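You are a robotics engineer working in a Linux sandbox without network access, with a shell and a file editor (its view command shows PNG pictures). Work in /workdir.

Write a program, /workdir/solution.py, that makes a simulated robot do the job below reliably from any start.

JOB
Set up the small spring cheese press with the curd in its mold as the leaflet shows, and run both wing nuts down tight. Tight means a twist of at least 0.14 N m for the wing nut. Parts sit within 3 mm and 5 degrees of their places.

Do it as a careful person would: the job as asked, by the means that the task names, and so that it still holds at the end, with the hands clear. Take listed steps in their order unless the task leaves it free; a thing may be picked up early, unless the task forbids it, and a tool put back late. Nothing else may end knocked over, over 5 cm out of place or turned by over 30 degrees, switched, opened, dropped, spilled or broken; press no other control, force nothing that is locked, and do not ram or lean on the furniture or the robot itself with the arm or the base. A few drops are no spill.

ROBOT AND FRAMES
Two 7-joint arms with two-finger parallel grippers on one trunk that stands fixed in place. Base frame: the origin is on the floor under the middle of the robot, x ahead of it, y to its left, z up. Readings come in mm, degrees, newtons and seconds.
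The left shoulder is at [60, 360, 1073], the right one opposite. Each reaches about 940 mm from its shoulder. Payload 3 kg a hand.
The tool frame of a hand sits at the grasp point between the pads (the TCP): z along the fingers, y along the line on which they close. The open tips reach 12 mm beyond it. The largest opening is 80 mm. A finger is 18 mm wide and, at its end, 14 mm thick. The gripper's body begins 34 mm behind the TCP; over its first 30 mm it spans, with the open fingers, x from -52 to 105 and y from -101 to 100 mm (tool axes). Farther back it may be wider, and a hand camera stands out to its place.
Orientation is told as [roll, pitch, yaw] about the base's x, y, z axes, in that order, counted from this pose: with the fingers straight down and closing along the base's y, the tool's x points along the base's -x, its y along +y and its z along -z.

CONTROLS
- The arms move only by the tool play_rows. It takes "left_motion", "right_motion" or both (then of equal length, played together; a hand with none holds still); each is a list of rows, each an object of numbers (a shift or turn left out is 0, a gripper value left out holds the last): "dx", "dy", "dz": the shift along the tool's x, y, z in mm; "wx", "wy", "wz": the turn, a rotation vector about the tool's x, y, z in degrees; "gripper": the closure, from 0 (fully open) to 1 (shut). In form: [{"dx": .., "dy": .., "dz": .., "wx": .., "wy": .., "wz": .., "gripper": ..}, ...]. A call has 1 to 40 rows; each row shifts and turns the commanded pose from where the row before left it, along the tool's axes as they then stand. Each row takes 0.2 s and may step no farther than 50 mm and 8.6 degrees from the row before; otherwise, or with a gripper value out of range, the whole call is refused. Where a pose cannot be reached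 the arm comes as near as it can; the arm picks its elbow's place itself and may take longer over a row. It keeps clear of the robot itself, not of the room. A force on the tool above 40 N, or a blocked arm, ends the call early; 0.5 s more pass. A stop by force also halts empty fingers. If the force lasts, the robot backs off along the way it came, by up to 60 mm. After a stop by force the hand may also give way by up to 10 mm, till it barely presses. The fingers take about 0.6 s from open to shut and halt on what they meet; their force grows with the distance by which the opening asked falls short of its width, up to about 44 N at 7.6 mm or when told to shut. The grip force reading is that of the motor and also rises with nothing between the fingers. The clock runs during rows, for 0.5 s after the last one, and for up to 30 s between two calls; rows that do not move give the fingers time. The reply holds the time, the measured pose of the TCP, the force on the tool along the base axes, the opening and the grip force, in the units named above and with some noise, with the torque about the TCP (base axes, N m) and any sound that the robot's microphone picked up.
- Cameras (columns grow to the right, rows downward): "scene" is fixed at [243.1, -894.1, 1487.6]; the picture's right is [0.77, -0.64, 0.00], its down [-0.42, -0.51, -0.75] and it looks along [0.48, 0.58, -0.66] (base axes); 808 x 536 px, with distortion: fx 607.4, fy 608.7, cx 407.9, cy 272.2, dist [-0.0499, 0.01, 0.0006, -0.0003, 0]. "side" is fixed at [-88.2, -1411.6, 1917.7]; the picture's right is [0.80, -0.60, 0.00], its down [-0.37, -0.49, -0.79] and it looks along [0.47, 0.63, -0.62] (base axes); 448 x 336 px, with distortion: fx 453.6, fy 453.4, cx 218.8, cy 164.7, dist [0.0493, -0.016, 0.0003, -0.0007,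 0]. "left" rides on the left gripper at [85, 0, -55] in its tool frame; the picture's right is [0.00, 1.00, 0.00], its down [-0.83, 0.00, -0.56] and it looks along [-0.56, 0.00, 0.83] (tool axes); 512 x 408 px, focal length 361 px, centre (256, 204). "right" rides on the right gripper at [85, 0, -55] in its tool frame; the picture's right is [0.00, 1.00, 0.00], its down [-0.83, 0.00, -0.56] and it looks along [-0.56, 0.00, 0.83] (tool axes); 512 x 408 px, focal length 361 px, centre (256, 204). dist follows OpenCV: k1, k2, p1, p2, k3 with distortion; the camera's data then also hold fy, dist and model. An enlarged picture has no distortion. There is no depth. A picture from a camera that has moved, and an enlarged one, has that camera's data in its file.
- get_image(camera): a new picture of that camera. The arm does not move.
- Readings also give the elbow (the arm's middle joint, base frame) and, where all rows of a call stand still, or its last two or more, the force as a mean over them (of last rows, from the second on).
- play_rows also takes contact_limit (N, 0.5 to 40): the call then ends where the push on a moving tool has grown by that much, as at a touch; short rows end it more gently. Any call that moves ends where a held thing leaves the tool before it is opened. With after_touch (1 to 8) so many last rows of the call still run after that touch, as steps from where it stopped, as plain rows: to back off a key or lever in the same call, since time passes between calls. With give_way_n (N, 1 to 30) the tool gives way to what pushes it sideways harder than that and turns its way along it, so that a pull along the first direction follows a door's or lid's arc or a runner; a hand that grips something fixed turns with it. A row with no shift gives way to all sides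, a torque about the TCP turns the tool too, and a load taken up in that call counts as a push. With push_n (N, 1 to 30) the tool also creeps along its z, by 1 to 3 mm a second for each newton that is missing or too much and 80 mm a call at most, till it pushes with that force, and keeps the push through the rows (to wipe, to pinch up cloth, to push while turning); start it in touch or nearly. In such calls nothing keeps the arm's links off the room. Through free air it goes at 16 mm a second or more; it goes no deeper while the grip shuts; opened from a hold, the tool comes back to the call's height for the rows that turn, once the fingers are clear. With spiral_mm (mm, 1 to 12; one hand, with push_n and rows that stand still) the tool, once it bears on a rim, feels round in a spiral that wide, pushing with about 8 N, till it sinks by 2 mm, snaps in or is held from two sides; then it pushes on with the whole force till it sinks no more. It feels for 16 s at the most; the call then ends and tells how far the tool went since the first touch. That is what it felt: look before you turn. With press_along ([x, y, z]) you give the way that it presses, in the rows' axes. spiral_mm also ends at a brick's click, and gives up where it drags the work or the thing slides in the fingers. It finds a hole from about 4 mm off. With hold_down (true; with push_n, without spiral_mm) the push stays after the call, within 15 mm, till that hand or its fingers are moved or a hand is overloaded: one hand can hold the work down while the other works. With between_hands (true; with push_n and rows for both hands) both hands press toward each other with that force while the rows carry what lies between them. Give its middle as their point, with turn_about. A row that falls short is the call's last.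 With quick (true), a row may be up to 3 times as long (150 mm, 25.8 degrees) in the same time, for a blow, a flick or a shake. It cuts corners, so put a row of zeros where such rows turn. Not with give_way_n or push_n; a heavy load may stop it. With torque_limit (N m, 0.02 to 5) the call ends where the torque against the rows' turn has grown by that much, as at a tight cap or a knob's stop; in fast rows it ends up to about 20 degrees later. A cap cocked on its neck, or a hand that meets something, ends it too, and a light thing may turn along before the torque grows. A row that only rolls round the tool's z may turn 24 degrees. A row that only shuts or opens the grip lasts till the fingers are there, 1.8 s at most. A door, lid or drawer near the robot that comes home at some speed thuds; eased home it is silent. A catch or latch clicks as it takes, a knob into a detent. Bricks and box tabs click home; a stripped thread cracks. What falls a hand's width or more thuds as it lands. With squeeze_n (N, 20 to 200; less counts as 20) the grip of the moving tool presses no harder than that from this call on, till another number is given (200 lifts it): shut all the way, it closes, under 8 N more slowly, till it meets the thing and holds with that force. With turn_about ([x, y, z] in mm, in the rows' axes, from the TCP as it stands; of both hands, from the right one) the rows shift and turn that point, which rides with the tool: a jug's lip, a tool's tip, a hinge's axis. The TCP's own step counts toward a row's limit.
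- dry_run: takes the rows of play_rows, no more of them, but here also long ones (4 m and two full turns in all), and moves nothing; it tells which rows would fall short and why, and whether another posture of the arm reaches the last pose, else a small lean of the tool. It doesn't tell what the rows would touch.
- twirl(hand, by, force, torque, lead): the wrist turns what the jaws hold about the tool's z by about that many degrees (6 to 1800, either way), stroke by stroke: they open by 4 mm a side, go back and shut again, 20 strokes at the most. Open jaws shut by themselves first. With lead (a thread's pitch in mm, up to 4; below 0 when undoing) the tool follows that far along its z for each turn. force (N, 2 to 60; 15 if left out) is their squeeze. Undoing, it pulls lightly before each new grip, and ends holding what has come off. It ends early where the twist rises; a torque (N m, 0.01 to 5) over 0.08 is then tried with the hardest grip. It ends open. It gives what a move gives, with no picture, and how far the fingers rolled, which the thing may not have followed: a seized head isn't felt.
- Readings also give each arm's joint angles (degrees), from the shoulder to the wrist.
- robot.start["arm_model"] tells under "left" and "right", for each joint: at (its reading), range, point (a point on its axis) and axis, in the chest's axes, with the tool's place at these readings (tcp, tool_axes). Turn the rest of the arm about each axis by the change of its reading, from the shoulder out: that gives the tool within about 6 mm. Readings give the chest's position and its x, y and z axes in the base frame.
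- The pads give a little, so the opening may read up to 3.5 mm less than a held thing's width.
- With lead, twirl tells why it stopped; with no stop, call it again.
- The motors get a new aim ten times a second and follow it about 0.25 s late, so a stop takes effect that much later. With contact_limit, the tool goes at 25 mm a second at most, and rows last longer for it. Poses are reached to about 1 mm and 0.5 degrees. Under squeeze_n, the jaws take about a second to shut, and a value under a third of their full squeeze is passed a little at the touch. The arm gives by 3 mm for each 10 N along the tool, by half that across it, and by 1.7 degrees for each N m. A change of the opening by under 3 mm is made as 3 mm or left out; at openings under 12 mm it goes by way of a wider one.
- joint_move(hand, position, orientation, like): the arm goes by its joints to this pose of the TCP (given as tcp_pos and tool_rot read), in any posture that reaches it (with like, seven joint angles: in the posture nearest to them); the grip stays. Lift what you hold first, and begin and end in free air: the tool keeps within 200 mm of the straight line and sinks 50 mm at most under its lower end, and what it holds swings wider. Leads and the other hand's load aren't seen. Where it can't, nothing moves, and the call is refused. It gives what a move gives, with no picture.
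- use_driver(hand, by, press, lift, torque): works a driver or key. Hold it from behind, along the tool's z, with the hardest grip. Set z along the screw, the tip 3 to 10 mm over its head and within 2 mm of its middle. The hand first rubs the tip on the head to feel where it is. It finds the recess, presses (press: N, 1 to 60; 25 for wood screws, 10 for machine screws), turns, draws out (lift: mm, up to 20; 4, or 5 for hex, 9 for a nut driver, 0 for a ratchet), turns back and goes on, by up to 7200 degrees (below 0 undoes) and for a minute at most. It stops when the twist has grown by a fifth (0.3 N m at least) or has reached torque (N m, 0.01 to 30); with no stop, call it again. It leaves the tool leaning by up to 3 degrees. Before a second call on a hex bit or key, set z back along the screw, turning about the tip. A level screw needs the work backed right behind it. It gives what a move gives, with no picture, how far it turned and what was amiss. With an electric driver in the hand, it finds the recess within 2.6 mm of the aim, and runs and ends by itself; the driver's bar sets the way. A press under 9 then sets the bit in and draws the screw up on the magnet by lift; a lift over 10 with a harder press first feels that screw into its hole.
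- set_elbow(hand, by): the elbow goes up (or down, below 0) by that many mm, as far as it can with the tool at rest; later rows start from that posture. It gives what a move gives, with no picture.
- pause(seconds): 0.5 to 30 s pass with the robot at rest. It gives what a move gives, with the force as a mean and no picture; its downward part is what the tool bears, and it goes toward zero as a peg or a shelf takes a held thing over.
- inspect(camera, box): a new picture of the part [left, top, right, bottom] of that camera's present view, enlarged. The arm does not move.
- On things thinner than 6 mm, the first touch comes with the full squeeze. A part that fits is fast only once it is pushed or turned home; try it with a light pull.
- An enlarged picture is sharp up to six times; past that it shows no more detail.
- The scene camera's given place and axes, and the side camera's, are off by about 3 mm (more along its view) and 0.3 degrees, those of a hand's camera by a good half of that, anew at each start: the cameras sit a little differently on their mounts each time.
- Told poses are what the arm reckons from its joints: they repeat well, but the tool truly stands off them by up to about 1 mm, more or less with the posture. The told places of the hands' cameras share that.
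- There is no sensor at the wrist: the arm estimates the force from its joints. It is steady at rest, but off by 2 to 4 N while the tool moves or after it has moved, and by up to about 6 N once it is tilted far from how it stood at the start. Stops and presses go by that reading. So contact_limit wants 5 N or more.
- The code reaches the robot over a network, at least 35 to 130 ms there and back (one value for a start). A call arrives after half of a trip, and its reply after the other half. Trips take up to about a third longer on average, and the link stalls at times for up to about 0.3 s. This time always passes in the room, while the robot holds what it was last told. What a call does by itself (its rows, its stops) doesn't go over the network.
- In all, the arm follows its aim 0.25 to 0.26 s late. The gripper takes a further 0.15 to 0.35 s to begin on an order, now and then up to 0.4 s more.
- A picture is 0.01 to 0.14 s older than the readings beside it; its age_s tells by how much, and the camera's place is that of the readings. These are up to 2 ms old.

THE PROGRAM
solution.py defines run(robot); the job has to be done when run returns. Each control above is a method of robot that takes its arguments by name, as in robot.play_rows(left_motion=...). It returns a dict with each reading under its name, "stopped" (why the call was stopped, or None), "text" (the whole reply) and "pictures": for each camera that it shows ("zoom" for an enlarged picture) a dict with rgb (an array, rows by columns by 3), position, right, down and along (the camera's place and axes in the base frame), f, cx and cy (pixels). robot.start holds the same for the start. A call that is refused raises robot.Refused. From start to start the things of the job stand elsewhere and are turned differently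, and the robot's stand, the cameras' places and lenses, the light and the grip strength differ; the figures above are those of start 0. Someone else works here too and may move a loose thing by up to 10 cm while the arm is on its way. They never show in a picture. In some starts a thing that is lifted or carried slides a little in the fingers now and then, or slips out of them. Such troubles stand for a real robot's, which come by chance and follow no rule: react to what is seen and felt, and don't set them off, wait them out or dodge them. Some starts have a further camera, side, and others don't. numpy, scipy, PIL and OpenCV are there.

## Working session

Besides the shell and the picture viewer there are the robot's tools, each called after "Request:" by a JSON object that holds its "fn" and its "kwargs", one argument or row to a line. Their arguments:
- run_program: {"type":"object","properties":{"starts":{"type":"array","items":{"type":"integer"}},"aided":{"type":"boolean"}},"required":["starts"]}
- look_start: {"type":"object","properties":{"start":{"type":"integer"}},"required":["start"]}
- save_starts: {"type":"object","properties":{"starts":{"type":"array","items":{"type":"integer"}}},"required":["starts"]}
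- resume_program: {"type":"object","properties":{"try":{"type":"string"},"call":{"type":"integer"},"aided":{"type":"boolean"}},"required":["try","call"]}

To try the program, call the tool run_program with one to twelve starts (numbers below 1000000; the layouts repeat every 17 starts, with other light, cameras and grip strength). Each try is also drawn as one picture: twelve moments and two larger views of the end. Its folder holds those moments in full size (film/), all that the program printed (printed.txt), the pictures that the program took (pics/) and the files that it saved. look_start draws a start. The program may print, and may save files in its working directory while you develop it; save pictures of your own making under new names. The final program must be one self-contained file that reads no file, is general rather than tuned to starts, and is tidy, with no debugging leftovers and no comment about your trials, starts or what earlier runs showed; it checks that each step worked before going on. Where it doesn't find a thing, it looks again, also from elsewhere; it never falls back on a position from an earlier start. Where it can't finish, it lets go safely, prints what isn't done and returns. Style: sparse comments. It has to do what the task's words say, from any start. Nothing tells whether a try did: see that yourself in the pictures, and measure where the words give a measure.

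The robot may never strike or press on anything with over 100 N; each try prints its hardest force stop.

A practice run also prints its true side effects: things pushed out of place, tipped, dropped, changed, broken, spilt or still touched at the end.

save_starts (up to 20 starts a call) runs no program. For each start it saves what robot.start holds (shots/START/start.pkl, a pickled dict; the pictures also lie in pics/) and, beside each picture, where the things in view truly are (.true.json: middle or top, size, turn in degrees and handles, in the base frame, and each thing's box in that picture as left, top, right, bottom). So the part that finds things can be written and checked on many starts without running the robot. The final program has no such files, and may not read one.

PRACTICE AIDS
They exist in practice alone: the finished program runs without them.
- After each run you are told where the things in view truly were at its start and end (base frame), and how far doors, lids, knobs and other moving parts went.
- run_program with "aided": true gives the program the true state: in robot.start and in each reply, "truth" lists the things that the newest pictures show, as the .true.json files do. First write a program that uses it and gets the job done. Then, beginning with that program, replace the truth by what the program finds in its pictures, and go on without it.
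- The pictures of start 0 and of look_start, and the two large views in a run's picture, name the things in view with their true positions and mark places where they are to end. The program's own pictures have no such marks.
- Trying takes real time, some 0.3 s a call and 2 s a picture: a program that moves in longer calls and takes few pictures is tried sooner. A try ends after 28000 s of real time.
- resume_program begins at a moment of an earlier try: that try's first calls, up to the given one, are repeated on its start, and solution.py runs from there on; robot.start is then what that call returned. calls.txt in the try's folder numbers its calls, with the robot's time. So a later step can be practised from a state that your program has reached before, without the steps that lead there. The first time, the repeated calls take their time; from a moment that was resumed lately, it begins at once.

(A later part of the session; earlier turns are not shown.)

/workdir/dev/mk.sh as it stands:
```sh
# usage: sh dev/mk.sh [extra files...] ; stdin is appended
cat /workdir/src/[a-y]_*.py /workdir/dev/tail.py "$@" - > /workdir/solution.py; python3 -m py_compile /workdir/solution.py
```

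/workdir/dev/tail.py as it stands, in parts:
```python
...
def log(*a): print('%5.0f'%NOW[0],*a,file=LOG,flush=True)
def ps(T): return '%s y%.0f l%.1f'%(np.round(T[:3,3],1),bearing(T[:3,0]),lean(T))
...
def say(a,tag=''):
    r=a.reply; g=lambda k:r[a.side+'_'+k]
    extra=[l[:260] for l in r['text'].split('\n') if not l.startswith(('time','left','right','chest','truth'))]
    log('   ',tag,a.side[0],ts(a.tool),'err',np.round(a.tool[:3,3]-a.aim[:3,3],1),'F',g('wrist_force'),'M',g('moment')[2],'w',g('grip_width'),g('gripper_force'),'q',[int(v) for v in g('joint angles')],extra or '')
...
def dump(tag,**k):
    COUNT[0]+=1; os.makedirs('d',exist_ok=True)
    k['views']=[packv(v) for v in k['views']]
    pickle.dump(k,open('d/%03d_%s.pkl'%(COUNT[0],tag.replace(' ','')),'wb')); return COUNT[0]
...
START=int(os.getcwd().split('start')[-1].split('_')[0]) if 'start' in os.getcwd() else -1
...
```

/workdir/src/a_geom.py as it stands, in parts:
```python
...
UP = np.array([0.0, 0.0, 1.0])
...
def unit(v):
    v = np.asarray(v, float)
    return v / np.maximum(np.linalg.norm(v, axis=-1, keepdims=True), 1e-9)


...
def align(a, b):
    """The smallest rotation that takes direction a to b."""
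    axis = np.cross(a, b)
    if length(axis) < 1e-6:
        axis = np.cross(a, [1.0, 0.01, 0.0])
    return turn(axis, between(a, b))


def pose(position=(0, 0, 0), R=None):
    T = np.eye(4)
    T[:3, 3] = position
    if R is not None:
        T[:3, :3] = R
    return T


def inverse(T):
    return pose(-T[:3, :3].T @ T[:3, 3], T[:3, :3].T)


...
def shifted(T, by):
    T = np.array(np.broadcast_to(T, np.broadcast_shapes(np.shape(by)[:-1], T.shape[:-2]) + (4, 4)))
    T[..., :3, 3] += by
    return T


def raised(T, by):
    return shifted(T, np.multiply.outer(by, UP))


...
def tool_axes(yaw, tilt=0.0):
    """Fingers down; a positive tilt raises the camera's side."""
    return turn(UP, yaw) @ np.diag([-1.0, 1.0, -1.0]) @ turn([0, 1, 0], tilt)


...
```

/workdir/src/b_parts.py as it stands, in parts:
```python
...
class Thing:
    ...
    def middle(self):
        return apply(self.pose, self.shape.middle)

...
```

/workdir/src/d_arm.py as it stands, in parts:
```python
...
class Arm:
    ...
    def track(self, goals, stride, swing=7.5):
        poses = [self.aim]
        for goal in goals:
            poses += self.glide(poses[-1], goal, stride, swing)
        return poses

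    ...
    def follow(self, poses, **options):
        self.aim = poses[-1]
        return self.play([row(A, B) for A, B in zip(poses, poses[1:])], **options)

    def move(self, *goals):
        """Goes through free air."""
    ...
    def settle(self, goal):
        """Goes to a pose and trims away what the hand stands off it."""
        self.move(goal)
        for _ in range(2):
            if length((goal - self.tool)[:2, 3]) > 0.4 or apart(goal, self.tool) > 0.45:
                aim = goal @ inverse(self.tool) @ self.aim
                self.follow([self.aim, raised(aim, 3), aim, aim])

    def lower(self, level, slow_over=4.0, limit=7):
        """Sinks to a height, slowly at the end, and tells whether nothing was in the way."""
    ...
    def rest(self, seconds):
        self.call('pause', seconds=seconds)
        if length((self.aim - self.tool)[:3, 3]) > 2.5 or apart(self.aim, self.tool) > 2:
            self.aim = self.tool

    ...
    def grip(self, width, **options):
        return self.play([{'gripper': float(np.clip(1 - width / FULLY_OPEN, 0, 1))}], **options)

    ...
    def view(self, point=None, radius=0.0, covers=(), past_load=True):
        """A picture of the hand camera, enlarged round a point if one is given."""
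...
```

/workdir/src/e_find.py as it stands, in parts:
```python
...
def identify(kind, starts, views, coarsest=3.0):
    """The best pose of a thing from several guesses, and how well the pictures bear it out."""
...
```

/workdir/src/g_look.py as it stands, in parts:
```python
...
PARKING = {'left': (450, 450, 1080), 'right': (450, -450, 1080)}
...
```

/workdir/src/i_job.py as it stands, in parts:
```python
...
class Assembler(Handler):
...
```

```bash
cd /workdir; cut -c1-190 runs/006_start2/log.txt | head -50; sed -n '/^def run/,$p' runs/006_start2/solution.py | head -50; echo; cut -c1-190 runs/007_start14/log.txt | head -30;  sed -n '/^def run/,$p' runs/007_start14/solution.py | head -30
```

```text
go [ 500  300 1060] left [500.0, 300.8, 1059.6] [-0.2, -0.1, 0.0] F [0.4, -0.3, 1.8] M [0.22, -0.06, -0.03] w 80.1 0.0 t 2.2  
[[0.5, -0.1, 0.6, -0.2, -0.1, -0.4], [0.3, -0.2, 0.5], [-0.1, 0.2, -0.1], [-0.1, 0.3, -0.4], [-0.2, 0.2, -0.1], [-0.0, -0.3, 0.8]] [-0.5  0.  -1.6]
[[0.3, -0.4, 1.7, -0.0, 0.2, -0.2], [0.5, -0.3, -0.4], [-0.3, -0.2, 0.5], [-0.5, 0.7, 0.1], [0.6, 0.2, 0.2], [0.9, -0.3, -0.7]] [-0.9  0.3 -1.2]
[[0.8, -0.1, 1.3, 0.1, -0.2, 0.2], [-0.3, -0.0, 0.0], [-0.3, 0.1, 0.1], [0.7, -0.1, 0.2], [-0.3, -0.1, 0.2], [-0.0, -0.2, -0.4]] [-0.8  0.3 -1.4]
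[[-0.1, 0.1, 1.4, 0.2, -0.2, -0.0], [0.8, -0.5, 0.3], [-0.4, 0.3, 0.1], [-0.4, 0.3, 0.2], [0.7, -0.0, -0.9], [0.3, -0.4, -0.7]] [ 0.   0.3 -1.4]
[[0.3, -0.4, 1.4, 0.1, -0.2, -0.2], [-0.2, -0.4, 0.5], [0.4, 0.6, -0.9], [0.3, -0.4, 0.5], [-0.7, -0.2, 0.4], [-0.6, 0.4, 0.3]] [-0.2  0.1 -1.9]
[[0.1, -0.7, 1.7, 0.1, -0.3, -0.0], [-0.4, 0.8, 0.2], [0.5, -0.6, 0.2], [-0.5, -0.5, -0.6], [0.1, 0.6, 0.4], [0.0, 0.8, 0.3]] [ 0.3 -0.  -1.6]
[[0.4, -0.7, 1.5, -0.1, 0.0, -0.2], [-0.1, 0.6, 0.4], [-0.6, -0.5, -0.5], [0.7, 0.1, 0.3], [-0.2, 0.3, -0.5], [-0.3, 0.7, -0.4]] [ 0.  -0.1 -1.1]
[[0.3, -0.4, 1.4, 0.1, 0.2, -0.1], [0.2, -0.6, 0.5], [-0.4, 0.8, -0.5], [0.3, -0.9, -0.6], [-0.4, 0.6, 0.4], [-0.1, 0.5, 0.6]] [-0.1  0.7 -1.4]
0 [0.0, 0.0, 0.0, 1.4, 1.4, 1.4, 1.4, 1.4, 1.4, 1.4, 1.4, 1.4, 1.4, 0.4, 0.4, 0.4]
1 [0.0, 0.1, 0.1, 0.1, 1.1, 1.1, 1.1, 1.1, 1.1, 1.1, 1.1, 1.1, 0.2, 0.3, 0.3, 0.3]
def run(robot):
    st={'last':robot.start}
    L,A=XArm(robot,'left',st),XArm(robot,'right',st)
    L.go([500,300,1060],tool_axes(0))
    C=[A.T]
    def cmd(B,step=30,hold=0,**k):
        a=C[0]; w=rotvec(a[:3,:3].T@B[:3,:3]); d=B[:3,3]-a[:3,3]
        n=max(1,int(np.ceil(max(length(d)/step,length(w)/8)))); out=[];Rc=a[:3,:3]
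        for i in range(n):
            out.append(dict(zip(('dx','dy','dz','wx','wy','wz'),map(float,np.r_[Rc.T@d/n,w/n]))))
            Rc=Rc@Rotation.from_rotvec(w/n,degrees=True).as_matrix()
        st['last']=robot.play_rows(right_motion=out+[dict(dx=0.0)]*hold,**k); C[0]=B
    def err(B): return np.r_[A.T[:3,3]-B[:3,3],rotvec(A.T[:3,:3]@B[:3,:3].T)].round(1).tolist()
    rng=np.random.default_rng(0)
    for i in range(8):
        B=pose(np.array([700,-230,960])+rng.uniform(-30,30,3),tool_axes(rng.uniform(0,90)))
        cmd(B,hold=2); s=[err(B)]
        for k in range(4):
            cmd(shifted(C[0],B[:3,3]-A.T[:3,3]),hold=1); s.append(err(B)[:3])
        cmd(shifted(C[0],[0,0,-10]),step=3); s.append(err(shifted(B,[0,0,-10]))[:3])
        log(s, (C[0][:3,3]-A.T[:3,3]).round(1))
    for ax in range(2):
        s=[];p0=A.T[:3,3]
        for k in range(16):
            cmd(shifted(C[0],np.eye(3)[ax]*(0.25 if k<8 else -0.25)),hold=1); s.append(round(float((A.T[:3,3]-p0)[ax]),1))
        log(ax,s)

go [ 500  300 1060] left [499.6, 300.0, 1059.9] [-0.1, -0.2, 0.0] F [-1.5, -1.0, 2.4] M [0.28, -0.14, -0.05] w 80.0 0.2 t 2.1  
go [ 620 -385  950] right [620.1, -384.8, 949.8] [0.1, 0.1, 84.2] F [0.8, 0.0, -0.2] M [-0.07, 0.0, 0.2] w 80.0 0.1 t 4.9  
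go [ 618.9 -395.4  840.7] right [618.4, -395.1, 841.8] [-0.1, 0.0, 83.9] F [0.5, -0.2, -0.7] M [0.1, 0.13, 0.09] w 80.0 0.0 t 6.3  
go [ 624.1 -346.   831.9] right [623.9, -346.3, 832.3] [0.2, 34.1, 83.9] F [1.9, 1.5, -0.3] M [-0.28, 0.09, 0.1] w 80.0 0.1 t 7.9  
nut [ 619.04523321 -386.58991073  746.3824416 ] 83.9276536840667 0.5527005726918535 0.7266771110300134
grip 30 right [624.2, -345.8, 832.6] [0.2, 34.1, 84.0] F [1.7, 1.9, -0.3] M [-0.24, 0.1, 0.0] w 30.2 0.1 t 9.6  
go [ 619.  -386.6  800.9] right [619.0, -385.3, 801.1] [0.0, 0.3, 84.0] F [0.3, 0.9, -0.1] M [-0.09, -0.02, 0.13] w 30.2 0.1 t 11.9  
go [ 619.  -386.6  760.9] right [618.8, -385.4, 768.8] [0.0, 0.3, 83.9] F [0.9, -0.1, -0.2] M [-0.06, 0.18, 0.11] w 30.5 0.6 t 14.1 stopped in row 8 (right hand): the force on the tool chang
grip 0 right [618.3, -386.8, 769.0] [0.0, 0.3, 83.9] F [0.3, 1.3, 0.8] M [-0.11, 0.15, 0.2] w 3.0 26.4 t 16.0  
go [ 619.  -386.6  800.9] right [619.2, -387.9, 800.9] [0.1, -0.1, 84.0] F [2.0, 0.2, -0.5] M [0.0, 0.18, -0.01] w 3.0 26.4 t 17.6  
go [ 650 -300  960] right [649.8, -301.4, 959.5] [0.2, -0.1, 83.9] F [1.8, 2.5, -0.3] M [-0.24, 0.09, 0.08] w 3.0 26.2 t 19.5  
pause right [649.8, -301.6, 960.5] [0.1, -0.1, 83.9] F [1.7, 1.7, 0.7] M [-0.12, 0.25, 0.02] w 3.0 25.6 t 20.6  
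held [-1.65 -0.22 14.68] 1.7487337213955105 0.30624982837115766
go [ 680 -220  980] right [680.0, -222.2, 980.8] [-0.2, 0.0, 140.0] F [1.0, 0.4, -1.0] M [-0.05, 0.01, -0.04] w 3.0 25.8 t 22.8  
go [ 727.  -161.9  979.5] right [727.0, -163.3, 979.7] [-0.2, 0.1, -160.0] F [1.2, 0.3, -0.6] M [-0.06, 0.1, 0.05] w 3.0 25.9 t 25.0  
pause right [726.9, -163.3, 979.8] [-0.2, 0.1, -160.1] F [1.1, 0.4, -0.6] M [-0.06, 0.09, 0.06] w 3.0 25.9 t 26.0  
go [ 727.  -161.9  930.5] right [727.0, -163.5, 930.2] [-0.2, 0.1, -160.1] F [1.6, 0.4, 0.0] M [-0.05, -0.02, 0.24] w 3.0 26.2 t 27.0  
pause right [727.1, -163.6, 930.5] [-0.2, 0.1, -160.1] F [1.4, 0.5, -0.1] M [-0.09, -0.04, 0.19] w 3.0 25.7 t 28.1  
tip [ 727.52604048 -161.71569271  904.92091263] 0.624363159626908
go [ 729.2 -161.4  923.6] right [728.2, -163.1, 927.5] [-0.2, 0.0, -160.1] F [-4.0, -1.4, 6.0] M [-0.06, 0.3, 0.28] w 3.0 25.9 t 29.1  
go [ 730.1 -159.6  927.6] right [728.6, -161.8, 927.9] [-0.2, -0.1, -160.2] F [-1.7, -2.3, 0.9] M [0.02, 0.27, 0.24] w 3.0 25.8 t 30.1  
go [ 730.1 -159.6  923.6] right [728.6, -161.8, 927.6] [-0.2, 0.0, -160.1] F [-3.2, -2.5, 5.1] M [0.03, 0.27, 0.23] w 3.0 25.6 t 31.0  
go [ 730.7 -159.2  927.6] right [729.3, -161.1, 927.6] [-0.2, 0.0, -160.1] F [-2.8, 0.0, 0.7] M [-0.16, -0.1, 0.07] w 3.0 26.1 t 32.0  
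go [ 730.7 -159.2  923.6] right [729.3, -161.1, 927.5] [-0.1, 0.0, -160.1] F [-4.8, -1.4, 6.2] M [-0.16, -0.04, 0.09] w 3.0 26.4 t 33.0  
goal [ 729.15352763 -161.36156087  919.5976259 ]
go [ 730.7 -159.2  913.6] right [729.3, -161.0, 927.6] [-0.2, 0.1, -160.1] F [-3.0, -0.6, 1.3] M [-0.14, -0.13, 0.08] w 3.0 26.1 t 34.4 stopped in row 4 (right hand): the force on the tool c
pause right [729.3, -161.0, 927.6] [-0.2, 0.1, -160.1] F [-3.0, -0.4, 1.6] M [-0.17, -0.13, 0.08] w 3.0 25.7 t 35.4  
turn right [729.1, -160.9, 927.1] [-0.2, -0.2, 110.2] F [-3.5, -2.0, 4.3] M [-0.05, 0.26, 0.23] w 3.0 26.0 t 37.8  
turn right [729.7, -160.1, 926.5] [0.3, -0.1, 20.3] F [-3.1, 2.4, 4.7] M [-0.16, -0.04, 0.19] w 3.0 25.8 t 40.2  
grip 50 right [729.8, -160.1, 926.5] [0.3, -0.3, 20.3] F [0.6, 1.5, 0.5] M [-0.18, 0.01, 0.19] w 50.0 0.0 t 41.8  
def run(robot):
    st={'last':robot.start}
    L,A=XArm(robot,'left',st),XArm(robot,'right',st)
    L.go([500,300,1060],tool_axes(0))
    A.go([620,-385,950],tool_axes(84))
    vs=[]
    for tilt,d in ((0,170),(34,170)):
        A.go(*viewpose([620,-385,755],84,tilt,d)); vs.append(mkview(A.zoom([620,-385,755],26)))
    N,sc=fit(SHAPES['nut'],pose([620,-385,745],turn(UP,84)),vs); log('nut',N[:3,3],bearing(N[:3,0]),lean(N),sc)
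    R=tool_axes(bearing(N[:3,0]))
    A.grip(30); p=N[:3,3]+[0,0,14.5]
    A.go(p+[0,0,40],R); A.go(p,step=5,contact_limit=8); A.grip(0)
    A.go(p+[0,0,40],step=8)
    A.go([650,-300,960]); A.pause()
    T=A.T; v=mkview(A.zoom(T[:3,3]-[0,0,4],24))
    H,sc=fit(SHAPES['nut'],pose(T[:3,3]-[0,0,14.5],N[:3,:3]),[v],loose=(2,2,1,5,5,5),scales=(1,.5,.25,.15)); held=inverse(T)@H
    log('held',held[:3,3].round(2),lean(H),sc)
    B=pose([797,-135,745],turn(UP,21)); tip=apply(B,[-75,0,159.5])
    ROD=Shape([Tube(0,4,-28,-1)],rings=[(3.1,0)],step=0.7)
    R=tool_axes(200); vs=[]
    A.go([680,-220,980],tool_axes(140))
    for off in ([0,0,75],[0,0,26]):
        A.go(tip+off,R); A.pause(); vs.append(mkview(A.zoom(tip-[0,0,8],16)))
    Rt,sc=fit(ROD,pose(tip),vs,loose=(3,3,1,.1,.1,1),scales=(1.5,.8,.4,.2),slack=0.1); tip=Rt[:3,3]; log('tip',tip,sc)
    goal=tip-R@held[:3,3]
    A.go(goal+[0,0,4],step=4)
    for i in range(3):
        e=goal-A.T[:3,3]; e[2]=0
        if length(e)<0.45: break
        c=A.C[:3,3]+e
```

```bash
cd /workdir; for r in runs/00[2-5]* runs/01[0-2]*; do echo "$r: $(sed -n '/^def run/,$p' $r/solution.py | grep -c -i -E 'curd|839')"; done; sed -n '/^def run/,$p' runs/005_start2/solution.py | cut -c1-200 | head -40; grep -E "grip" runs/005_start2/log.txt | cut -c1-200 | head -30
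```

```text
runs/002_start0: 0
runs/003_start1: 0
runs/004_start3: 1
runs/005_start2: 0
runs/010_start16: 0
runs/011_start16: 0
runs/012_start16: 0
def run(robot):
    st={'last':robot.start}
    L,A=XArm(robot,'left',st),XArm(robot,'right',st)
    L.go([500,300,1060],tool_axes(0))
    A.go([620,-400,1000],tool_axes(87))
    A.pause(); A.pause()
    for i in range(3): A.play([dict(dx=0.0)])
    for i in range(3): A.play([dict(dx=0.3)])
    A.pause()
    out=[]
    for w in (80,50,20,8,0):
        A.grip(w); A.pause()
        T=A.T
        for sgn in ((-1,1) if w>30 else (0,)):
            out.append((A.get('grip_width'),T,A.zoom(apply(T,[0,sgn*(w/2+7),0]),22 if sgn else 26)))
    pickle.dump(out,open('fingers.pkl','wb'))
    A.grip(40)
    A.go([789,-118,950]); A.go([789,-118,892],step=10,contact_limit=8)
    A.grip(0); A.pause()
    A.go([789,-118,905],step=3); A.pause(1)
    scenezoom(robot,[850,-120,820])
    A.go([700,-290,905],tool_axes(180),step=10,ang=4); A.pause(1)
    scenezoom(robot,[700,-220,820])
    A.go([700,-290,889],step=2,contact_limit=8); A.pause(1)
    A.grip(40); A.go([700,-290,980])
grip 80 right [619.8, -400.2, 1000.3] [0.0, -0.1, 87.1] F [-0.6, 0.4, -2.0] M [-0.11, -0.2, 0.08] w 80.1 0.0 t 14.9  
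grip 50 right [619.8, -400.2, 1000.3] [0.0, -0.1, 87.1] F [-0.5, 0.5, -2.0] M [-0.12, -0.19, 0.07] w 50.1 0.0 t 17.3  
grip 20 right [619.8, -400.2, 1000.3] [0.0, -0.1, 87.1] F [-0.6, 0.6, -1.9] M [-0.13, -0.2, 0.07] w 20.1 0.1 t 20.1  
grip 8 right [619.8, -400.2, 1000.3] [0.0, -0.1, 87.1] F [-0.6, 0.5, -1.9] M [-0.12, -0.21, 0.07] w 8.1 0.0 t 22.4  
grip 0 right [619.8, -400.2, 1000.3] [0.0, -0.1, 87.1] F [-0.6, 0.5, -2.0] M [-0.12, -0.21, 0.06] w 0.0 28.7 t 24.5  
grip 40 right [619.8, -400.2, 1000.3] [0.0, -0.1, 87.1] F [-0.7, 0.5, -1.9] M [-0.12, -0.21, 0.07] w 39.9 0.0 t 26.8  
grip 0 right [789.1, -117.5, 891.6] [0.0, -0.1, 87.1] F [-1.7, -0.1, -1.7] M [-0.05, -0.24, 0.0] w 7.5 37.0 t 33.8  
grip 40 right [700.3, -291.1, 892.0] [-0.4, 0.0, -179.9] F [-0.3, 0.9, -1.4] M [-0.09, -0.13, 0.06] w 39.6 0.0 t 50.8  
```

```bash
cd /workdir; sed -n '/^def run/,$p' runs/004_start3/solution.py | grep -i -B2 -A16 -E 'curd|839' | cut -c1-220 | tail -32; grep -E "grip|w 4" runs/004_start3/printed.txt | cut -c1-200 | tail -30; cat dev/exp_head.py | head -40
```

```text
    shots(Rr,'follower',[827,-531,773],34,V)
    shots(Rr,'pusher',[923,-520,760],34,[(0,50,230),(0,40,250),(-30,45,250)])
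    shots(Rr,'curd',[839,-385,778],40,V)
    Rr.go([650,-300,1020],down(0))
    shots(Rr,'rod',[818,-275,892],20,[(0,60,180),(0,25,200),(60,40,200)])
    shots(Rr,'base',[814,-200,765],110,[(0,65,330),(30,50,340),(-10,45,340)])
    Rr.go([500,-450,1020],down(0))
    L.go([620,100,960],down(0))
    shots(L,'mold',[800,15,790],45,[(0,70,230),(0,40,250),(-50,55,230)])
    shots(L,'dish',[846,130,768],58,[(0,65,230),(0,40,250),(-50,55,230)])
    shots(L,'cupT',[706,234,757],20,[(0,70,200),(0,40,200),(-90,40,200),(60,40,200)])
    shots(L,'nut2',[694,-78,753],24,[(0,60,200),(-45,60,200),(-90,50,200)])
    pickle.dump(out,open('close.pkl','wb'))


import time,pickle
LOG=open('log.txt','w')
def log(*a): print(*a,file=LOG,flush=True)
def say(a,tag=''):
    r=a.reply; g=lambda k:r[a.side+'_'+k]
    extra=[l for l in r['text'].split('\n') if not l.startswith(('time','left','right','chest','truth'))]
    log(tag,a.side,g('tcp_pos'),'yaw %.1f slant %.1f'%(wrap(twist(a.tool)),slant(a.tool)),'err',np.round(a.tool[:3,3]-a.aim[:3,3],1),'F',g('wrist_force'),'M',g('moment'),'w',g('grip_width'),g('gripper_force'),'q',g('joint angles'),'t',r['time'],[e[:300] for e in extra] or '')
def pack(v,a): return dict(rgb=v.rgb,camera=v.camera,f=v.f,centre=v.centre,tool=a.tool,width=a.width,side=a.side)
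def vantage(arm,eye):
    best=None
    for yaw in range(-180,180,15):
        R=tool_axes(yaw,PLUMB_TILT); T=pose(eye-R@CAMERA[:3,3],R)
        c=arm.strain(T)*3+abs(arm.posture(T)[2]-arm.posture(arm.tool)[2])/180
        if best is None or c<best[0]: best=c,T
    return best[1]
```

```bash
cd /workdir; sh dev/mk.sh <<'X'
def run(robot):
    o={2:45,3:44,6:43,8:42,19:41,20:39.5}[START]
    w=Assembler(robot); L,A=w.arms
    L.move(pose(PARKING['left'],tool_axes(0)))
    c=np.array([839,-385,757.]); R=tool_axes(0,-4)
    curd=Thing('curd',pose(c))
    for h,yaw in ((40,0),(32,90)):
        R=tool_axes(yaw,0); R=align(-UP,unit([0.08,0,-1]))@R
        A.move(pose(c+[0,0,100],R)); A.grip(64)
        curd.pose=identify('curd',[curd.pose],[A.view(curd.middle,50)])[0]; log('curd',ps(curd.pose))
        p=np.r_[curd.middle[:2],757+h]
        A.settle(pose(p+[0,0,25],R)); A.lower(p[2])
        for k in (4,3,2,1,0):
            A.grip(o+3.2*k)
            if k<3: A.rest(1); say(A,'at %.1f'%(o+3.2*k))
        A.rest(2); say(A,'later')
        A.held,A.load,A.held_width=curd,inverse(A.tool)@curd.pose,A.width
        def go(T,stride):
            for _ in range(3):
                if A.follow(A.track([T],stride)): break
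        def feel():
            try: w.feel(A)
            except Trouble as t: log(t)
        go(raised(A.aim,8),2); say(A,'lifted'); feel()
        S=A.aim
        for d in ((0,0,6),(0,0,0),(-40,0,3),(0,0,3),(0,40,3),(0,0,0)): go(shifted(S,d),45)
        feel(); say(A,'shaken')
        A.lower(p[2]); curd.pose=A.tool@A.load; A.held=None; A.grip(64); A.move(raised(A.aim,70))
    dump('end',kind='curd',pose=curd.pose,score=0,views=[A.view(curd.middle,50)])
X
```

```text
(no output)
```

Request:
{"fn": "run_program", "kwargs": {
  "starts": [2,3,6,8,19,20]
}}

```text
start 2: the program ran to its end; ended at 73 s after 56 calls; force stops 0; side effects: none; picture: runs/027_start2/film.png
truly, at the start (base frame, mm): spring press base middle [864.0, -122.0, 825.0], turned -3.0 degrees; whey dish middle [841.0, 180.0, 768.0], turned 98.0 degrees; cheese mold middle [791.0, 50.0, 787.0], turned -72.0 degrees; drained curd middle [839.0, -385.0, 778.0], turned -90.0 degrees; maple follower middle [839.0, -470.0, 773.0], turned -90.0 degrees; walnut pusher middle [931.0, -421.0, 760.0], turned -154.0 degrees; oak crossbar middle [755.0, -465.0, 774.0], turned -90.0 degrees; spring cup middle [688.0, 175.0, 762.0], turned -85.0 degrees; press spring middle [629.0, 197.0, 759.0], turned -108.0 degrees; wide washer middle [699.0, 74.0, 766.0], turned -92.0 degrees; spring cup middle [707.0, -397.0, 762.0], turned 105.0 degrees; press spring middle [626.0, -416.0, 759.0], turned 121.0 degrees; wide washer middle [685.0, -495.0, 766.0], turned -90.0 degrees; wing nut middle [666.0, -78.0, 753.0], turned 86.0 degrees; wing nut middle [702.0, -624.0, 753.0], turned 65.0 degrees; cheese mold board middle [775.0, 101.0, 758.0], turned -92.0 degrees
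truly, at the end (base frame, mm): spring press base middle [864.0, -122.0, 825.0], turned -3.0 degrees; whey dish middle [841.0, 180.0, 768.0], turned 98.0 degrees; cheese mold middle [791.0, 50.0, 787.0], turned -72.0 degrees; drained curd middle [839.0, -385.0, 778.0], turned -90.0 degrees; maple follower middle [839.0, -470.0, 773.0], turned -90.0 degrees; walnut pusher middle [931.0, -421.0, 760.0], turned -154.0 degrees; oak crossbar middle [755.0, -465.0, 774.0], turned -90.0 degrees; spring cup middle [688.0, 175.0, 762.0], turned -85.0 degrees; press spring middle [629.0, 197.0, 759.0], turned -108.0 degrees; wide washer middle [699.0, 74.0, 766.0], turned -92.0 degrees; spring cup middle [707.0, -397.0, 762.0], turned 105.0 degrees; press spring middle [626.0, -416.0, 759.0], turned 121.0 degrees; wide washer middle [685.0, -495.0, 766.0], turned -90.0 degrees; wing nut middle [666.0, -78.0, 753.0], turned 86.0 degrees; wing nut middle [702.0, -624.0, 753.0], turned 65.0 degrees; curd board middle [760.0, -465.0, 758.0], turned -90.0 degrees

start 3: the program ran to its end; ended at 73 s after 58 calls; force stops 0; side effects: none; picture: runs/027_start3/film.png
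truly, at the start (base frame, mm): spring press base middle [814.0, -200.0, 825.0], turned -87.0 degrees; whey dish middle [846.0, 130.0, 768.0], turned -143.0 degrees; cheese mold middle [800.0, 15.0, 787.0], turned -90.0 degrees; drained curd middle [839.0, -385.0, 778.0], turned -90.0 degrees; maple follower middle [827.0, -531.0, 773.0], turned -79.0 degrees; walnut pusher middle [923.0, -520.0, 760.0], turned 13.0 degrees; oak crossbar middle [755.0, -465.0, 774.0], turned -90.0 degrees; spring cup middle [706.0, 234.0, 757.0], turned 179.0 degrees; press spring middle [741.0, 70.0, 771.0], turned -29.0 degrees; wide washer middle [685.0, 55.0, 766.0], turned -90.0 degrees; spring cup middle [685.0, -375.0, 762.0], turned -90.0 degrees; press spring middle [655.0, -419.0, 771.0], turned -118.0 degrees; wide washer middle [685.0, -495.0, 766.0], turned -90.0 degrees; wing nut middle [694.0, -78.0, 753.0], turned -146.0 degrees; wing nut middle [673.0, -625.0, 753.0], turned -67.0 degrees; cheese mold board middle [760.0, 85.0, 758.0], turned -90.0 degrees
truly, at the end (base frame, mm): spring press base middle [808.0, -200.0, 825.0], turned -90.0 degrees; whey dish middle [846.0, 130.0, 768.0], turned -143.0 degrees; cheese mold middle [800.0, 15.0, 787.0], turned -90.0 degrees; drained curd middle [840.0, -386.0, 778.0], turned -90.0 degrees; maple follower middle [827.0, -531.0, 773.0], turned -79.0 degrees; walnut pusher middle [923.0, -520.0, 760.0], turned 13.0 degrees; oak crossbar middle [755.0, -465.0, 774.0], turned -90.0 degrees; spring cup middle [706.0, 234.0, 757.0], turned 179.0 degrees; press spring middle [741.0, 70.0, 771.0], turned -29.0 degrees; wide washer middle [685.0, 55.0, 766.0], turned -90.0 degrees; spring cup middle [685.0, -375.0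, 762.0], turned -90.0 degrees; press spring middle [655.0, -419.0, 771.0], turned -118.0 degrees; wide washer middle [685.0, -495.0, 766.0], turned -90.0 degrees; wing nut middle [694.0, -78.0, 753.0], turned -146.0 degrees; wing nut middle [673.0, -625.0, 753.0], turned -67.0 degrees; curd board middle [760.0, -465.0, 758.0], turned -90.0 degrees

start 6: the program ran to its end; ended at 82 s after 59 calls; force stops 0; side effects: none; picture: runs/027_start6/film.png
truly, at the start (base frame, mm): spring press base middle [850.0, -209.0, 825.0], turned 176.0 degrees; whey dish middle [774.0, 211.0, 768.0], turned 153.0 degrees; cheese mold middle [798.0, 50.0, 787.0], turned 133.0 degrees; drained curd middle [839.0, -385.0, 778.0], turned -90.0 degrees; maple follower middle [920.0, -418.0, 761.0], turned -68.0 degrees; walnut pusher middle [819.0, -512.0, 772.0], turned 94.0 degrees; oak crossbar middle [755.0, -465.0, 774.0], turned -90.0 degrees; spring cup middle [627.0, 88.0, 750.0], turned 115.0 degrees; press spring middle [886.0, 164.0, 759.0], turned -50.0 degrees; wide washer middle [685.0, 55.0, 766.0], turned -90.0 degrees; spring cup middle [685.0, -375.0, 762.0], turned -90.0 degrees; press spring middle [714.0, -585.0, 771.0], turned -4.0 degrees; wide washer middle [685.0, -495.0, 766.0], turned -90.0 degrees; wing nut middle [680.0, -233.0, 753.0], turned 170.0 degrees; wing nut middle [622.0, -609.0, 753.0], turned 38.0 degrees
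truly, at the end (base frame, mm): spring press base middle [850.0, -209.0, 825.0], turned 176.0 degrees; whey dish middle [774.0, 211.0, 768.0], turned 153.0 degrees; cheese mold middle [798.0, 50.0, 787.0], turned 133.0 degrees; drained curd middle [840.0, -385.0, 778.0], turned -78.0 degrees; maple follower middle [920.0, -418.0, 761.0], turned -68.0 degrees; walnut pusher middle [819.0, -512.0, 772.0], turned 93.0 degrees; oak crossbar middle [755.0, -465.0, 774.0], turned -90.0 degrees; spring cup middle [627.0, 88.0, 750.0], turned 115.0 degrees; press spring middle [886.0, 164.0, 759.0], turned -50.0 degrees; wide washer middle [685.0, 55.0, 766.0], turned -90.0 degrees; spring cup middle [685.0, -375.0, 762.0], turned -90.0 degrees; press spring middle [714.0, -585.0, 771.0], turned -5.0 degrees; wide washer middle [685.0, -495.0, 766.0], turned -90.0 degrees; wing nut middle [680.0, -233.0, 753.0], turned 170.0 degrees; wing nut middle [622.0, -609.0, 753.0], turned 38.0 degrees; curd board middle [760.0, -465.0, 758.0], turned -90.0 degrees

start 8: the program ran to its end; ended at 78 s after 59 calls; force stops 0; side effects: none; picture: runs/027_start8/film.png
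truly, at the start (base frame, mm): spring press base middle [797.0, -173.0, 825.0], turned -92.0 degrees; whey dish middle [825.0, 205.0, 768.0], turned -59.0 degrees; cheese mold middle [766.0, 28.0, 787.0], turned 4.0 degrees; drained curd middle [839.0, -385.0, 778.0], turned -90.0 degrees; maple follower middle [915.0, -464.0, 761.0], turned 37.0 degrees; walnut pusher middle [894.0, -553.0, 767.0], turned -155.0 degrees; oak crossbar middle [755.0, -465.0, 774.0], turned -90.0 degrees; spring cup middle [899.0, 88.0, 750.0], turned -163.0 degrees; press spring middle [705.0, 114.0, 771.0], turned 111.0 degrees; wide washer middle [685.0, 55.0, 766.0], turned -90.0 degrees; spring cup middle [702.0, -388.0, 762.0], turned -91.0 degrees; press spring middle [726.0, -615.0, 759.0], turned -118.0 degrees; wide washer middle [685.0, -495.0, 766.0], turned -90.0 degrees; wing nut middle [653.0, -29.0, 765.0], turned 37.0 degrees; wing nut middle [632.0, -618.0, 753.0], turned 27.0 degrees; cheese mold board middle [760.0, 85.0, 758.0], turned -90.0 degrees
truly, at the end (base frame, mm): spring press base middle [797.0, -173.0, 825.0], turned -92.0 degrees; whey dish middle [825.0, 205.0, 768.0], turned -59.0 degrees; cheese mold middle [766.0, 28.0, 787.0], turned 4.0 degrees; drained curd middle [841.0, -387.0, 778.0], turned -89.0 degrees; maple follower middle [915.0, -464.0, 761.0], turned 37.0 degrees; walnut pusher middle [894.0, -553.0, 767.0], turned -155.0 degrees; oak crossbar middle [755.0, -465.0, 774.0], turned -90.0 degrees; spring cup middle [899.0, 88.0, 750.0], turned -163.0 degrees; press spring middle [705.0, 114.0, 771.0], turned 111.0 degrees; wide washer middle [685.0, 55.0, 766.0], turned -90.0 degrees; spring cup middle [702.0, -388.0, 762.0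], turned -91.0 degrees; press spring middle [726.0, -615.0, 759.0], turned -118.0 degrees; wide washer middle [685.0, -495.0, 766.0], turned -90.0 degrees; wing nut middle [653.0, -29.0, 765.0], turned 37.0 degrees; wing nut middle [632.0, -618.0, 753.0], turned 27.0 degrees; curd board middle [760.0, -465.0, 758.0], turned -90.0 degrees

start 19: the program ran to its end; ended at 72 s after 57 calls; force stops 0; side effects: none; picture: runs/027_start19/film.png
truly, at the start (base frame, mm): spring press base middle [864.0, -122.0, 825.0], turned -3.0 degrees; whey dish middle [841.0, 180.0, 768.0], turned 98.0 degrees; cheese mold middle [791.0, 50.0, 787.0], turned -72.0 degrees; drained curd middle [839.0, -385.0, 778.0], turned -90.0 degrees; maple follower middle [839.0, -470.0, 773.0], turned -90.0 degrees; walnut pusher middle [931.0, -421.0, 760.0], turned -154.0 degrees; oak crossbar middle [755.0, -465.0, 774.0], turned -90.0 degrees; spring cup middle [688.0, 176.0, 762.0], turned -85.0 degrees; press spring middle [629.0, 197.0, 759.0], turned -108.0 degrees; wide washer middle [699.0, 74.0, 766.0], turned -92.0 degrees; spring cup middle [707.0, -397.0, 762.0], turned 105.0 degrees; press spring middle [626.0, -416.0, 759.0], turned 121.0 degrees; wide washer middle [685.0, -495.0, 766.0], turned -90.0 degrees; wing nut middle [666.0, -78.0, 753.0], turned 86.0 degrees; wing nut middle [702.0, -623.0, 753.0], turned 65.0 degrees; cheese mold board middle [775.0, 101.0, 758.0], turned -92.0 degrees
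truly, at the end (base frame, mm): spring press base middle [864.0, -122.0, 825.0], turned -3.0 degrees; whey dish middle [841.0, 180.0, 768.0], turned 98.0 degrees; cheese mold middle [791.0, 50.0, 787.0], turned -72.0 degrees; drained curd middle [840.0, -385.0, 778.0], turned -90.0 degrees; maple follower middle [839.0, -470.0, 773.0], turned -90.0 degrees; walnut pusher middle [931.0, -421.0, 760.0], turned -154.0 degrees; oak crossbar middle [755.0, -465.0, 774.0], turned -90.0 degrees; spring cup middle [688.0, 176.0, 762.0], turned -85.0 degrees; press spring middle [629.0, 197.0, 759.0], turned -108.0 degrees; wide washer middle [699.0, 74.0, 766.0], turned -92.0 degrees; spring cup middle [707.0, -397.0, 762.0], turned 105.0 degrees; press spring middle [626.0, -416.0, 759.0], turned 121.0 degrees; wide washer middle [685.0, -495.0, 766.0], turned -90.0 degrees; wing nut middle [666.0, -78.0, 753.0], turned 86.0 degrees; wing nut middle [702.0, -623.0, 753.0], turned 65.0 degrees; curd board middle [760.0, -465.0, 758.0], turned -90.0 degrees

start 20: the program ran to its end; ended at 73 s after 59 calls; force stops 0; side effects: none; picture: runs/027_start20/film.png
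truly, at the start (base frame, mm): spring press base middle [814.0, -200.0, 825.0], turned -87.0 degrees; whey dish middle [846.0, 130.0, 768.0], turned -143.0 degrees; cheese mold middle [800.0, 15.0, 787.0], turned -90.0 degrees; drained curd middle [839.0, -385.0, 778.0], turned -90.0 degrees; maple follower middle [827.0, -531.0, 773.0], turned -79.0 degrees; walnut pusher middle [923.0, -520.0, 760.0], turned 13.0 degrees; oak crossbar middle [755.0, -465.0, 774.0], turned -90.0 degrees; spring cup middle [706.0, 234.0, 757.0], turned 179.0 degrees; press spring middle [741.0, 70.0, 771.0], turned -29.0 degrees; wide washer middle [685.0, 55.0, 766.0], turned -90.0 degrees; spring cup middle [685.0, -375.0, 762.0], turned -90.0 degrees; press spring middle [655.0, -419.0, 771.0], turned -118.0 degrees; wide washer middle [685.0, -495.0, 766.0], turned -90.0 degrees; wing nut middle [694.0, -78.0, 753.0], turned -146.0 degrees; wing nut middle [673.0, -625.0, 753.0], turned -67.0 degrees; cheese mold board middle [760.0, 85.0, 758.0], turned -90.0 degrees
truly, at the end (base frame, mm): spring press base middle [808.0, -201.0, 825.0], turned -90.0 degrees; whey dish middle [846.0, 130.0, 768.0], turned -143.0 degrees; cheese mold middle [800.0, 15.0, 787.0], turned -90.0 degrees; drained curd middle [853.0, -387.0, 778.0], turned -89.0 degrees; maple follower middle [827.0, -531.0, 773.0], turned -79.0 degrees; walnut pusher middle [923.0, -520.0, 760.0], turned 13.0 degrees; oak crossbar middle [755.0, -465.0, 774.0], turned -90.0 degrees; spring cup middle [706.0, 234.0, 757.0], turned 179.0 degrees; press spring middle [741.0, 70.0, 771.0], turned -29.0 degrees; wide washer middle [685.0, 55.0, 766.0], turned -90.0 degrees; spring cup middle [685.0, -375.0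, 762.0], turned -90.0 degrees; press spring middle [655.0, -419.0, 771.0], turned -118.0 degrees; wide washer middle [685.0, -495.0, 766.0], turned -90.0 degrees; wing nut middle [694.0, -78.0, 753.0], turned -146.0 degrees; wing nut middle [673.0, -625.0, 753.0], turned -67.0 degrees; curd board middle [760.0, -465.0, 758.0], turned -90.0 degrees
```

```bash
cd /workdir; for s in 2 3 6 8 19 20; do echo "--- $s"; grep -E " at |later|lifted|shaken|feel|STOP|hand" runs/027_start$s/log.txt | sed -E 's/ r \[.*M [-0-9.]+//; s/ q \[[^]]*\]//; s/\(gain[^)]*\)//; s/ +/ /g; s/\[.stopped.*//; s/ w [0-9.]+$//' | cut -d' ' -f3- | tr '\n' ';' ; echo; done
```

```text
--- 2
at 51.4 w 51.0 0.0 ;at 48.2 w 48.0 0.4 ;STOP w 43.8 2.9 ;grip 45.0 w 43.8 2.9 ;at 45.0 w 44.1 3.0 ;later w 43.8 3.5 ;lifted w 43.8 3.3 ;feel #1 curd 0.42 shift [-1.93 -0.29 0.88] turn [ 0.3 -1.7 -0. ];feel #2 curd 0.46 shift [-0.75 -0.2 0.6 ] turn [ 0.1 -0.2 -0. ];shaken w 43.8 3.2 ;at 51.4 w 51.0 0.0 ;STOP w 47.4 1.6 ;grip 48.2 w 47.4 1.6 ;at 48.2 w 47.4 1.2 ;STOP w 44.4 3.8 ;grip 45.0 w 44.4 3.8 ;at 45.0 w 44.4 3.8 ;later w 44.4 2.8 ;lifted w 44.4 2.8 ;feel #3 curd 0.37 shift [-3.9 0.14 4.61] turn [4.3 1.9 0. ];feel #4 curd 0.40 shift [-0.27 0.22 0.54] turn [1.5 0.3 0. ];shaken w 44.4 2.9 ;
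--- 3
at 50.4 w 50.1 0.1 ;at 47.2 w 47.4 0.6 ;STOP w 37.5 11.7 ;grip 44.0 w 37.5 11.7 ;at 44.0 w 40.2 21.2 ;later w 44.1 0.1 ;lifted w 44.4 0.8 ;feel #1 curd 0.43 shift [-4.32 0.1 3.72] turn [-1.4 -1.2 0.1];feel #2 curd 0.43 shift [-0.05 -0.03 0.14] turn [-0.1 0.1 0. ];shaken w 44.4 1.3 ;at 50.4 w 50.4 0.9 ;STOP w 46.8 0.4 ;grip 47.2 w 46.8 0.4 ;at 47.2 w 47.1 1.7 ;STOP w 43.2 4.3 ;grip 44.0 w 43.2 4.3 ;at 44.0 w 43.2 4.7 ;later w 43.2 4.0 ;lifted w 43.2 4.3 ;feel #3 curd 0.40 shift [-4.83 0.17 2.04] turn [-1.1 -3.4 0.1];feel #4 curd 0.43 shift [-0.78 0.16 0.63] turn [0.1 0. 0. ];shaken w 43.2 4.5 ;
--- 6
at 49.4 w 49.0 0.4 ;STOP w 46.0 1.8 ;grip 46.2 w 46.0 1.8 ;at 46.2 w 46.0 1.5 ;STOP w 38.4 12.9 ;grip 43.0 w 38.4 12.9 ;at 43.0 w 43.5 1.9 ;later w 43.2 1.2 ;lifted w 43.2 1.1 ;feel #1 curd 0.37 shift [-1.24 -0.06 0.61] turn [ 1.4 -1. -0.1];feel #2 curd 0.38 shift [-0.44 -0.12 0.33] turn [-0.3 -0.2 0. ];shaken w 43.2 1.4 ;at 49.4 w 49.5 0.3 ;STOP w 46.7 0.5 ;grip 46.2 w 46.7 0.5 ;at 46.2 w 40.2 8.7 ;at 43.0 w 43.7 2.8 ;later w 43.7 2.7 ;STOP w 43.2 1.7 ;lifted w 43.2 1.8 ;feel #3 curd 0.54 shift [-5.83 -0.07 6.14] turn [ 3.8 -2.3 -0.1];feel #4 curd 0.55 shift [-1.34 -0.03 1.23] turn [ 0.1 0.2 -0. ];shaken w 43.2 2.4 ;
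--- 8
at 48.4 w 48.2 0.7 ;STOP w 44.3 2.4 ;grip 45.2 w 44.3 2.4 ;at 45.2 w 44.2 2.8 ;STOP w 37.6 13.5 ;grip 42.0 w 37.6 13.5 ;at 42.0 w 42.5 2.4 ;later w 42.5 2.4 ;lifted w 42.5 2.5 ;feel #1 curd 0.39 shift [-4.5 -0.43 5.11] turn [ 1.8 -12.6 0.1];feel #2 curd 0.42 shift [-0.02 -0.08 0.18] turn [ 0.3 -0.7 0. ];shaken w 42.5 2.9 ;STOP w 47.6 0.9 ;grip 48.4 w 47.6 0.9 ;at 48.4 w 47.6 1.0 ;STOP w 45.4 0.6 ;grip 45.2 w 45.4 0.6 ;at 45.2 w 45.6 0.1 ;STOP w 41.1 0.9 ;grip 42.0 w 41.1 0.9 ;at 42.0 w 42.7 3.0 ;later w 42.7 2.7 ;lifted w 42.7 2.9 ;feel #3 curd 0.39 shift [-2.05 0.13 -0.94] turn [-2.1 -2.4 -0. ];feel #4 curd 0.40 shift [-0.55 -0.08 0.44] turn [ 0.1 0.1 -0. ];shaken w 42.7 2.7 ;
--- 19
at 47.4 w 47.1 0.8 ;STOP w 44.1 3.3 ;grip 44.2 w 44.1 3.3 ;at 44.2 w 44.1 3.0 ;at 41.0 w 41.4 6.2 ;later w 41.4 5.8 ;lifted w 41.4 6.1 ;feel #1 curd 0.39 shift [-5.28 -0.02 6.78] turn [ 1.2 -14.8 0.1];feel #2 curd 0.40 shift [ 0.39 -0.01 -0.44] turn [0.1 0.6 0. ];shaken w 41.4 6.1 ;STOP w 46.7 1.7 ;grip 47.4 w 46.7 1.7 ;at 47.4 w 46.7 1.5 ;STOP w 43.7 4.2 ;grip 44.2 w 43.7 4.2 ;at 44.2 w 44.1 4.6 ;at 41.0 w 41.4 7.3 ;later w 41.4 7.6 ;lifted w 41.4 7.9 ;feel #3 curd 0.23 shift [ 0. -0.15 0.35] turn [-0.8 3. -0.1];the curd does not show in the hand;feel #4 curd 0.27 shift [-4.43 0.15 4.13] turn [-3.1 3.4 -0.1];shaken w 41.4 8.2 ;
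--- 20
at 45.9 w 46.4 1.3 ;at 42.7 w 43.6 3.3 ;at 39.5 w 41.4 6.1 ;later w 41.4 5.7 ;lifted w 41.4 6.3 ;feel #1 curd 0.28 shift [-3.09 -0.2 4.48] turn [ 0. -12.2 0. ];feel #2 curd 0.32 shift [-5.09 0.2 8.93] turn [1.9 0.7 0.3];shaken w 41.4 5.9 ;STOP w 64.4 0.0 ;at 45.9 w 46.4 0.3 ;at 42.7 w 42.5 0.7 ;at 39.5 w 39.6 0.1 ;later w 39.6 0.1 ;lifted w 39.6 0.0 ;feel #3 curd 0.29 shift [ 1.55 -0.03 -0.5 ] turn [-1.3 3. 0.2];feel #4 curd 0.30 shift [ 0.34 -0.05 -1.45] turn [-1.4 2.2 0.2];shaken w 39.6 0.1 ;STOP w 39.6 0.3 ;
```

```bash
cd /workdir; for r in runs/008_start0 runs/009_start6 runs/010* runs/011* runs/012* runs/013* runs/014* runs/015_start0 runs/016_start0; do echo "$r: $(sed -n '/^def run/,$p' $r/solution.py | grep -i -E 'curd|41' | cut -c1-250 | head -4)"; done; grep -l -E "w 4[0-5]\.[0-9] " runs/00[89]*/log.txt runs/01*/log.txt | tr '\n' ' '
```

```text
runs/008_start0: 
runs/009_start6: 
runs/010_start16: 
runs/011_start16: 
runs/012_start16: 
runs/013_start9: 
runs/014_start0:         for k in ('dish','mold','curd','follower','pusher','bar'):
runs/015_start0:         for k in ('dish','mold','curd','follower','pusher','bar'):
runs/016_start0:         curd=w.scene.all('curd')[0]
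        arm=w.take(curd,lambda:None,0); z=arm.aim
            arm.move(z); arm.load=inverse(arm.tool)@curd.pose; arm.held_width=0
        w.let_go(arm); w.recognise(curd,w.examine(curd))
runs/008_start0/log.txt runs/008_start1/log.txt runs/008_start3/log.txt runs/008_start5/log.txt runs/009_start10/log.txt runs/009_start12/log.txt runs/009_start15/log.txt runs/009_start7/log.txt runs/009_start8/log.txt runs/009_start9/log.txt runs/010_start16/log.txt runs/011_start16/log.txt runs/015_start14/log.txt runs/016_start0/log.txt runs/016_start14/log.txt runs/016_start2/log.txt runs/017_start0/log.txt runs/017_start14/log.txt runs/017_start2/log.txt runs/018_start2/log.txt runs/019_start2/log.txt 
```

```bash
cd /workdir; sed -n '/^def run/,$p' runs/016_start0/solution.py | cut -c1-220; ls runs/016_start5; grep -E "grip|nip" runs/016_start5/log.txt | sed -E 's/ r \[.*M [-0-9.]+//; s/ q \[[^]]*\]//' | cut -c1-100| head -20
```

```text
def run(robot):
    w=Assembler(robot)
    try:
        w.look_round()
        curd=w.scene.all('curd')[0]
        global SOFT_SQUEEZE
        SOFT_SQUEEZE=0
        arm=w.take(curd,lambda:None,0); z=arm.aim
        for width in {0:(48,47,46),14:(47,46,45,44),2:(47.5,46.5,45.5,44,42,40),5:(0,)}[START]:
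            arm.grip(56); arm.grip(width); arm.rest(1); say(arm,'rest')
            try: arm.move(raised(z,15)); arm.rest(1); say(arm,'up'); w.feel(arm)
            except Trouble as t: log('trouble',t)
            arm.move(z); arm.load=inverse(arm.tool)@curd.pose; arm.held_width=0
        w.let_go(arm); w.recognise(curd,w.examine(curd))
        w.bring_base()
    except Exception: log(traceback.format_exc())
    print('real %.0f'%(time.time()-T0))
calls.txt
d
film
film.png
log.txt
pics
printed.txt
solution.py
```

```bash
cd /workdir; for s in 2 14 5; do echo "-- $s"; grep -E "grip|rest|up |STOP|trouble" runs/016_start$s/log.txt | sed -E 's/ r \[.*M [-0-9.]+//; s/ q \[[^]]*\]//; s/ +/ /g; s/\[.stopped.*//' | cut -c1-60| head -44 | tr '\n' ';'; echo; done; tail -3 runs/016_start5/printed.txt
```

```text
-- 2
 95 have cup [688. 175. 765.] l3 y-0; 95 have cup [ 707. -397. 764.] l0 y0; 110 grip 63.5 w 63.9 0.1 ; 117 grip 49.5 w 50.1 0.1 ; 118 grip 56.0 w 56.1 0.2 ; 119 grip 47.5 w 45.9 0.8 ; 121 rest w 46.2 1.6 ; 124 up w 46.2 1.7 ; 126 grip 56.0 w 56.1 0.1 ; 127 STOP w 46.2 0.8 ; 127 grip 46.5 w 46.2 0.8 ; 129 rest w 46.5 1.3 ; 132 up w 46.5 1.0 ; 134 grip 56.0 w 56.4 0.1 ; 135 grip 45.5 w 45.9 1.4 ; 137 rest w 45.9 1.5 ; 139 up w 45.9 1.4 ; 142 grip 56.0 w 55.8 0.0 ; 143 grip 44.0 w 44.4 2.7 ; 144 rest w 44.4 2.6 ; 147 up w 44.4 2.7 ; 149 grip 56.0 w 56.4 0.0 ; 151 STOP w 41.1 5.5 ; 151 grip 42.0 w 41.1 5.5 ; 152 rest w 41.1 6.1 ; 155 up w 41.1 6.2 ; 159 grip 56.0 w 56.4 0.0 ; 160 STOP w 34.5 14.8 ; 160 grip 40.0 w 34.5 14.8 ; 162 rest w 33.6 12.0 ; 165 up w 40.2 1.2 ; 168 grip 51.0 w 51.3 0.0 ;
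-- 14
 90 have cup [658. 169. 762.] l1 y0; 90 have cup [ 705. -348. 764.] l3 y0; 105 grip 63.5 w 64.0 0.1 ; 111 grip 49.5 w 50.0 0.1 ; 112 grip 56.0 w 56.0 0.1 ; 113 grip 47.0 w 47.5 0.9 ; 114 rest w 47.2 0.8 ; 117 up w 47.5 1.0 ; 120 grip 56.0 w 56.5 0.0 ; 122 STOP w 46.5 1.1 ; 122 grip 46.0 w 46.5 1.1 ; 123 rest w 46.5 1.4 ; 126 up w 46.5 1.3 ; 128 grip 56.0 w 56.5 0.1 ; 130 STOP w 45.5 1.1 ; 130 grip 45.0 w 45.5 1.1 ; 132 rest w 45.0 0.1 ; 134 up w 45.5 1.4 ; 137 grip 56.0 w 55.5 0.0 ; 138 grip 44.0 w 44.5 2.4 ; 140 rest w 44.5 2.2 ; 142 up w 44.5 2.4 ; 145 grip 53.5 w 53.5 0.0 ; 174 grip 45.5 l [697.5 49.7 819.8] y-1 s13.8 err [-0.5 -1.6; 180 grip 0.0 l [698.8 52.1 771.1] y-1 s13.6 err [ 0.1 -1.1 ; 190 grip 45.5 l [701.1 210.9 770.7] y29 s11.9 err [-0.3 -1.; 210 grip 22.0 w 22.0 0.0 ; 217 grip 0.0 w 7.5 25.2 ; 223 grip 16.2 w 16.2 0.0 ;
-- 5
 101 have cup [639. 75. 758.] l34 y-75; 101 have cup [ 687. -374. 763.] l1 y-0;
real 129
```

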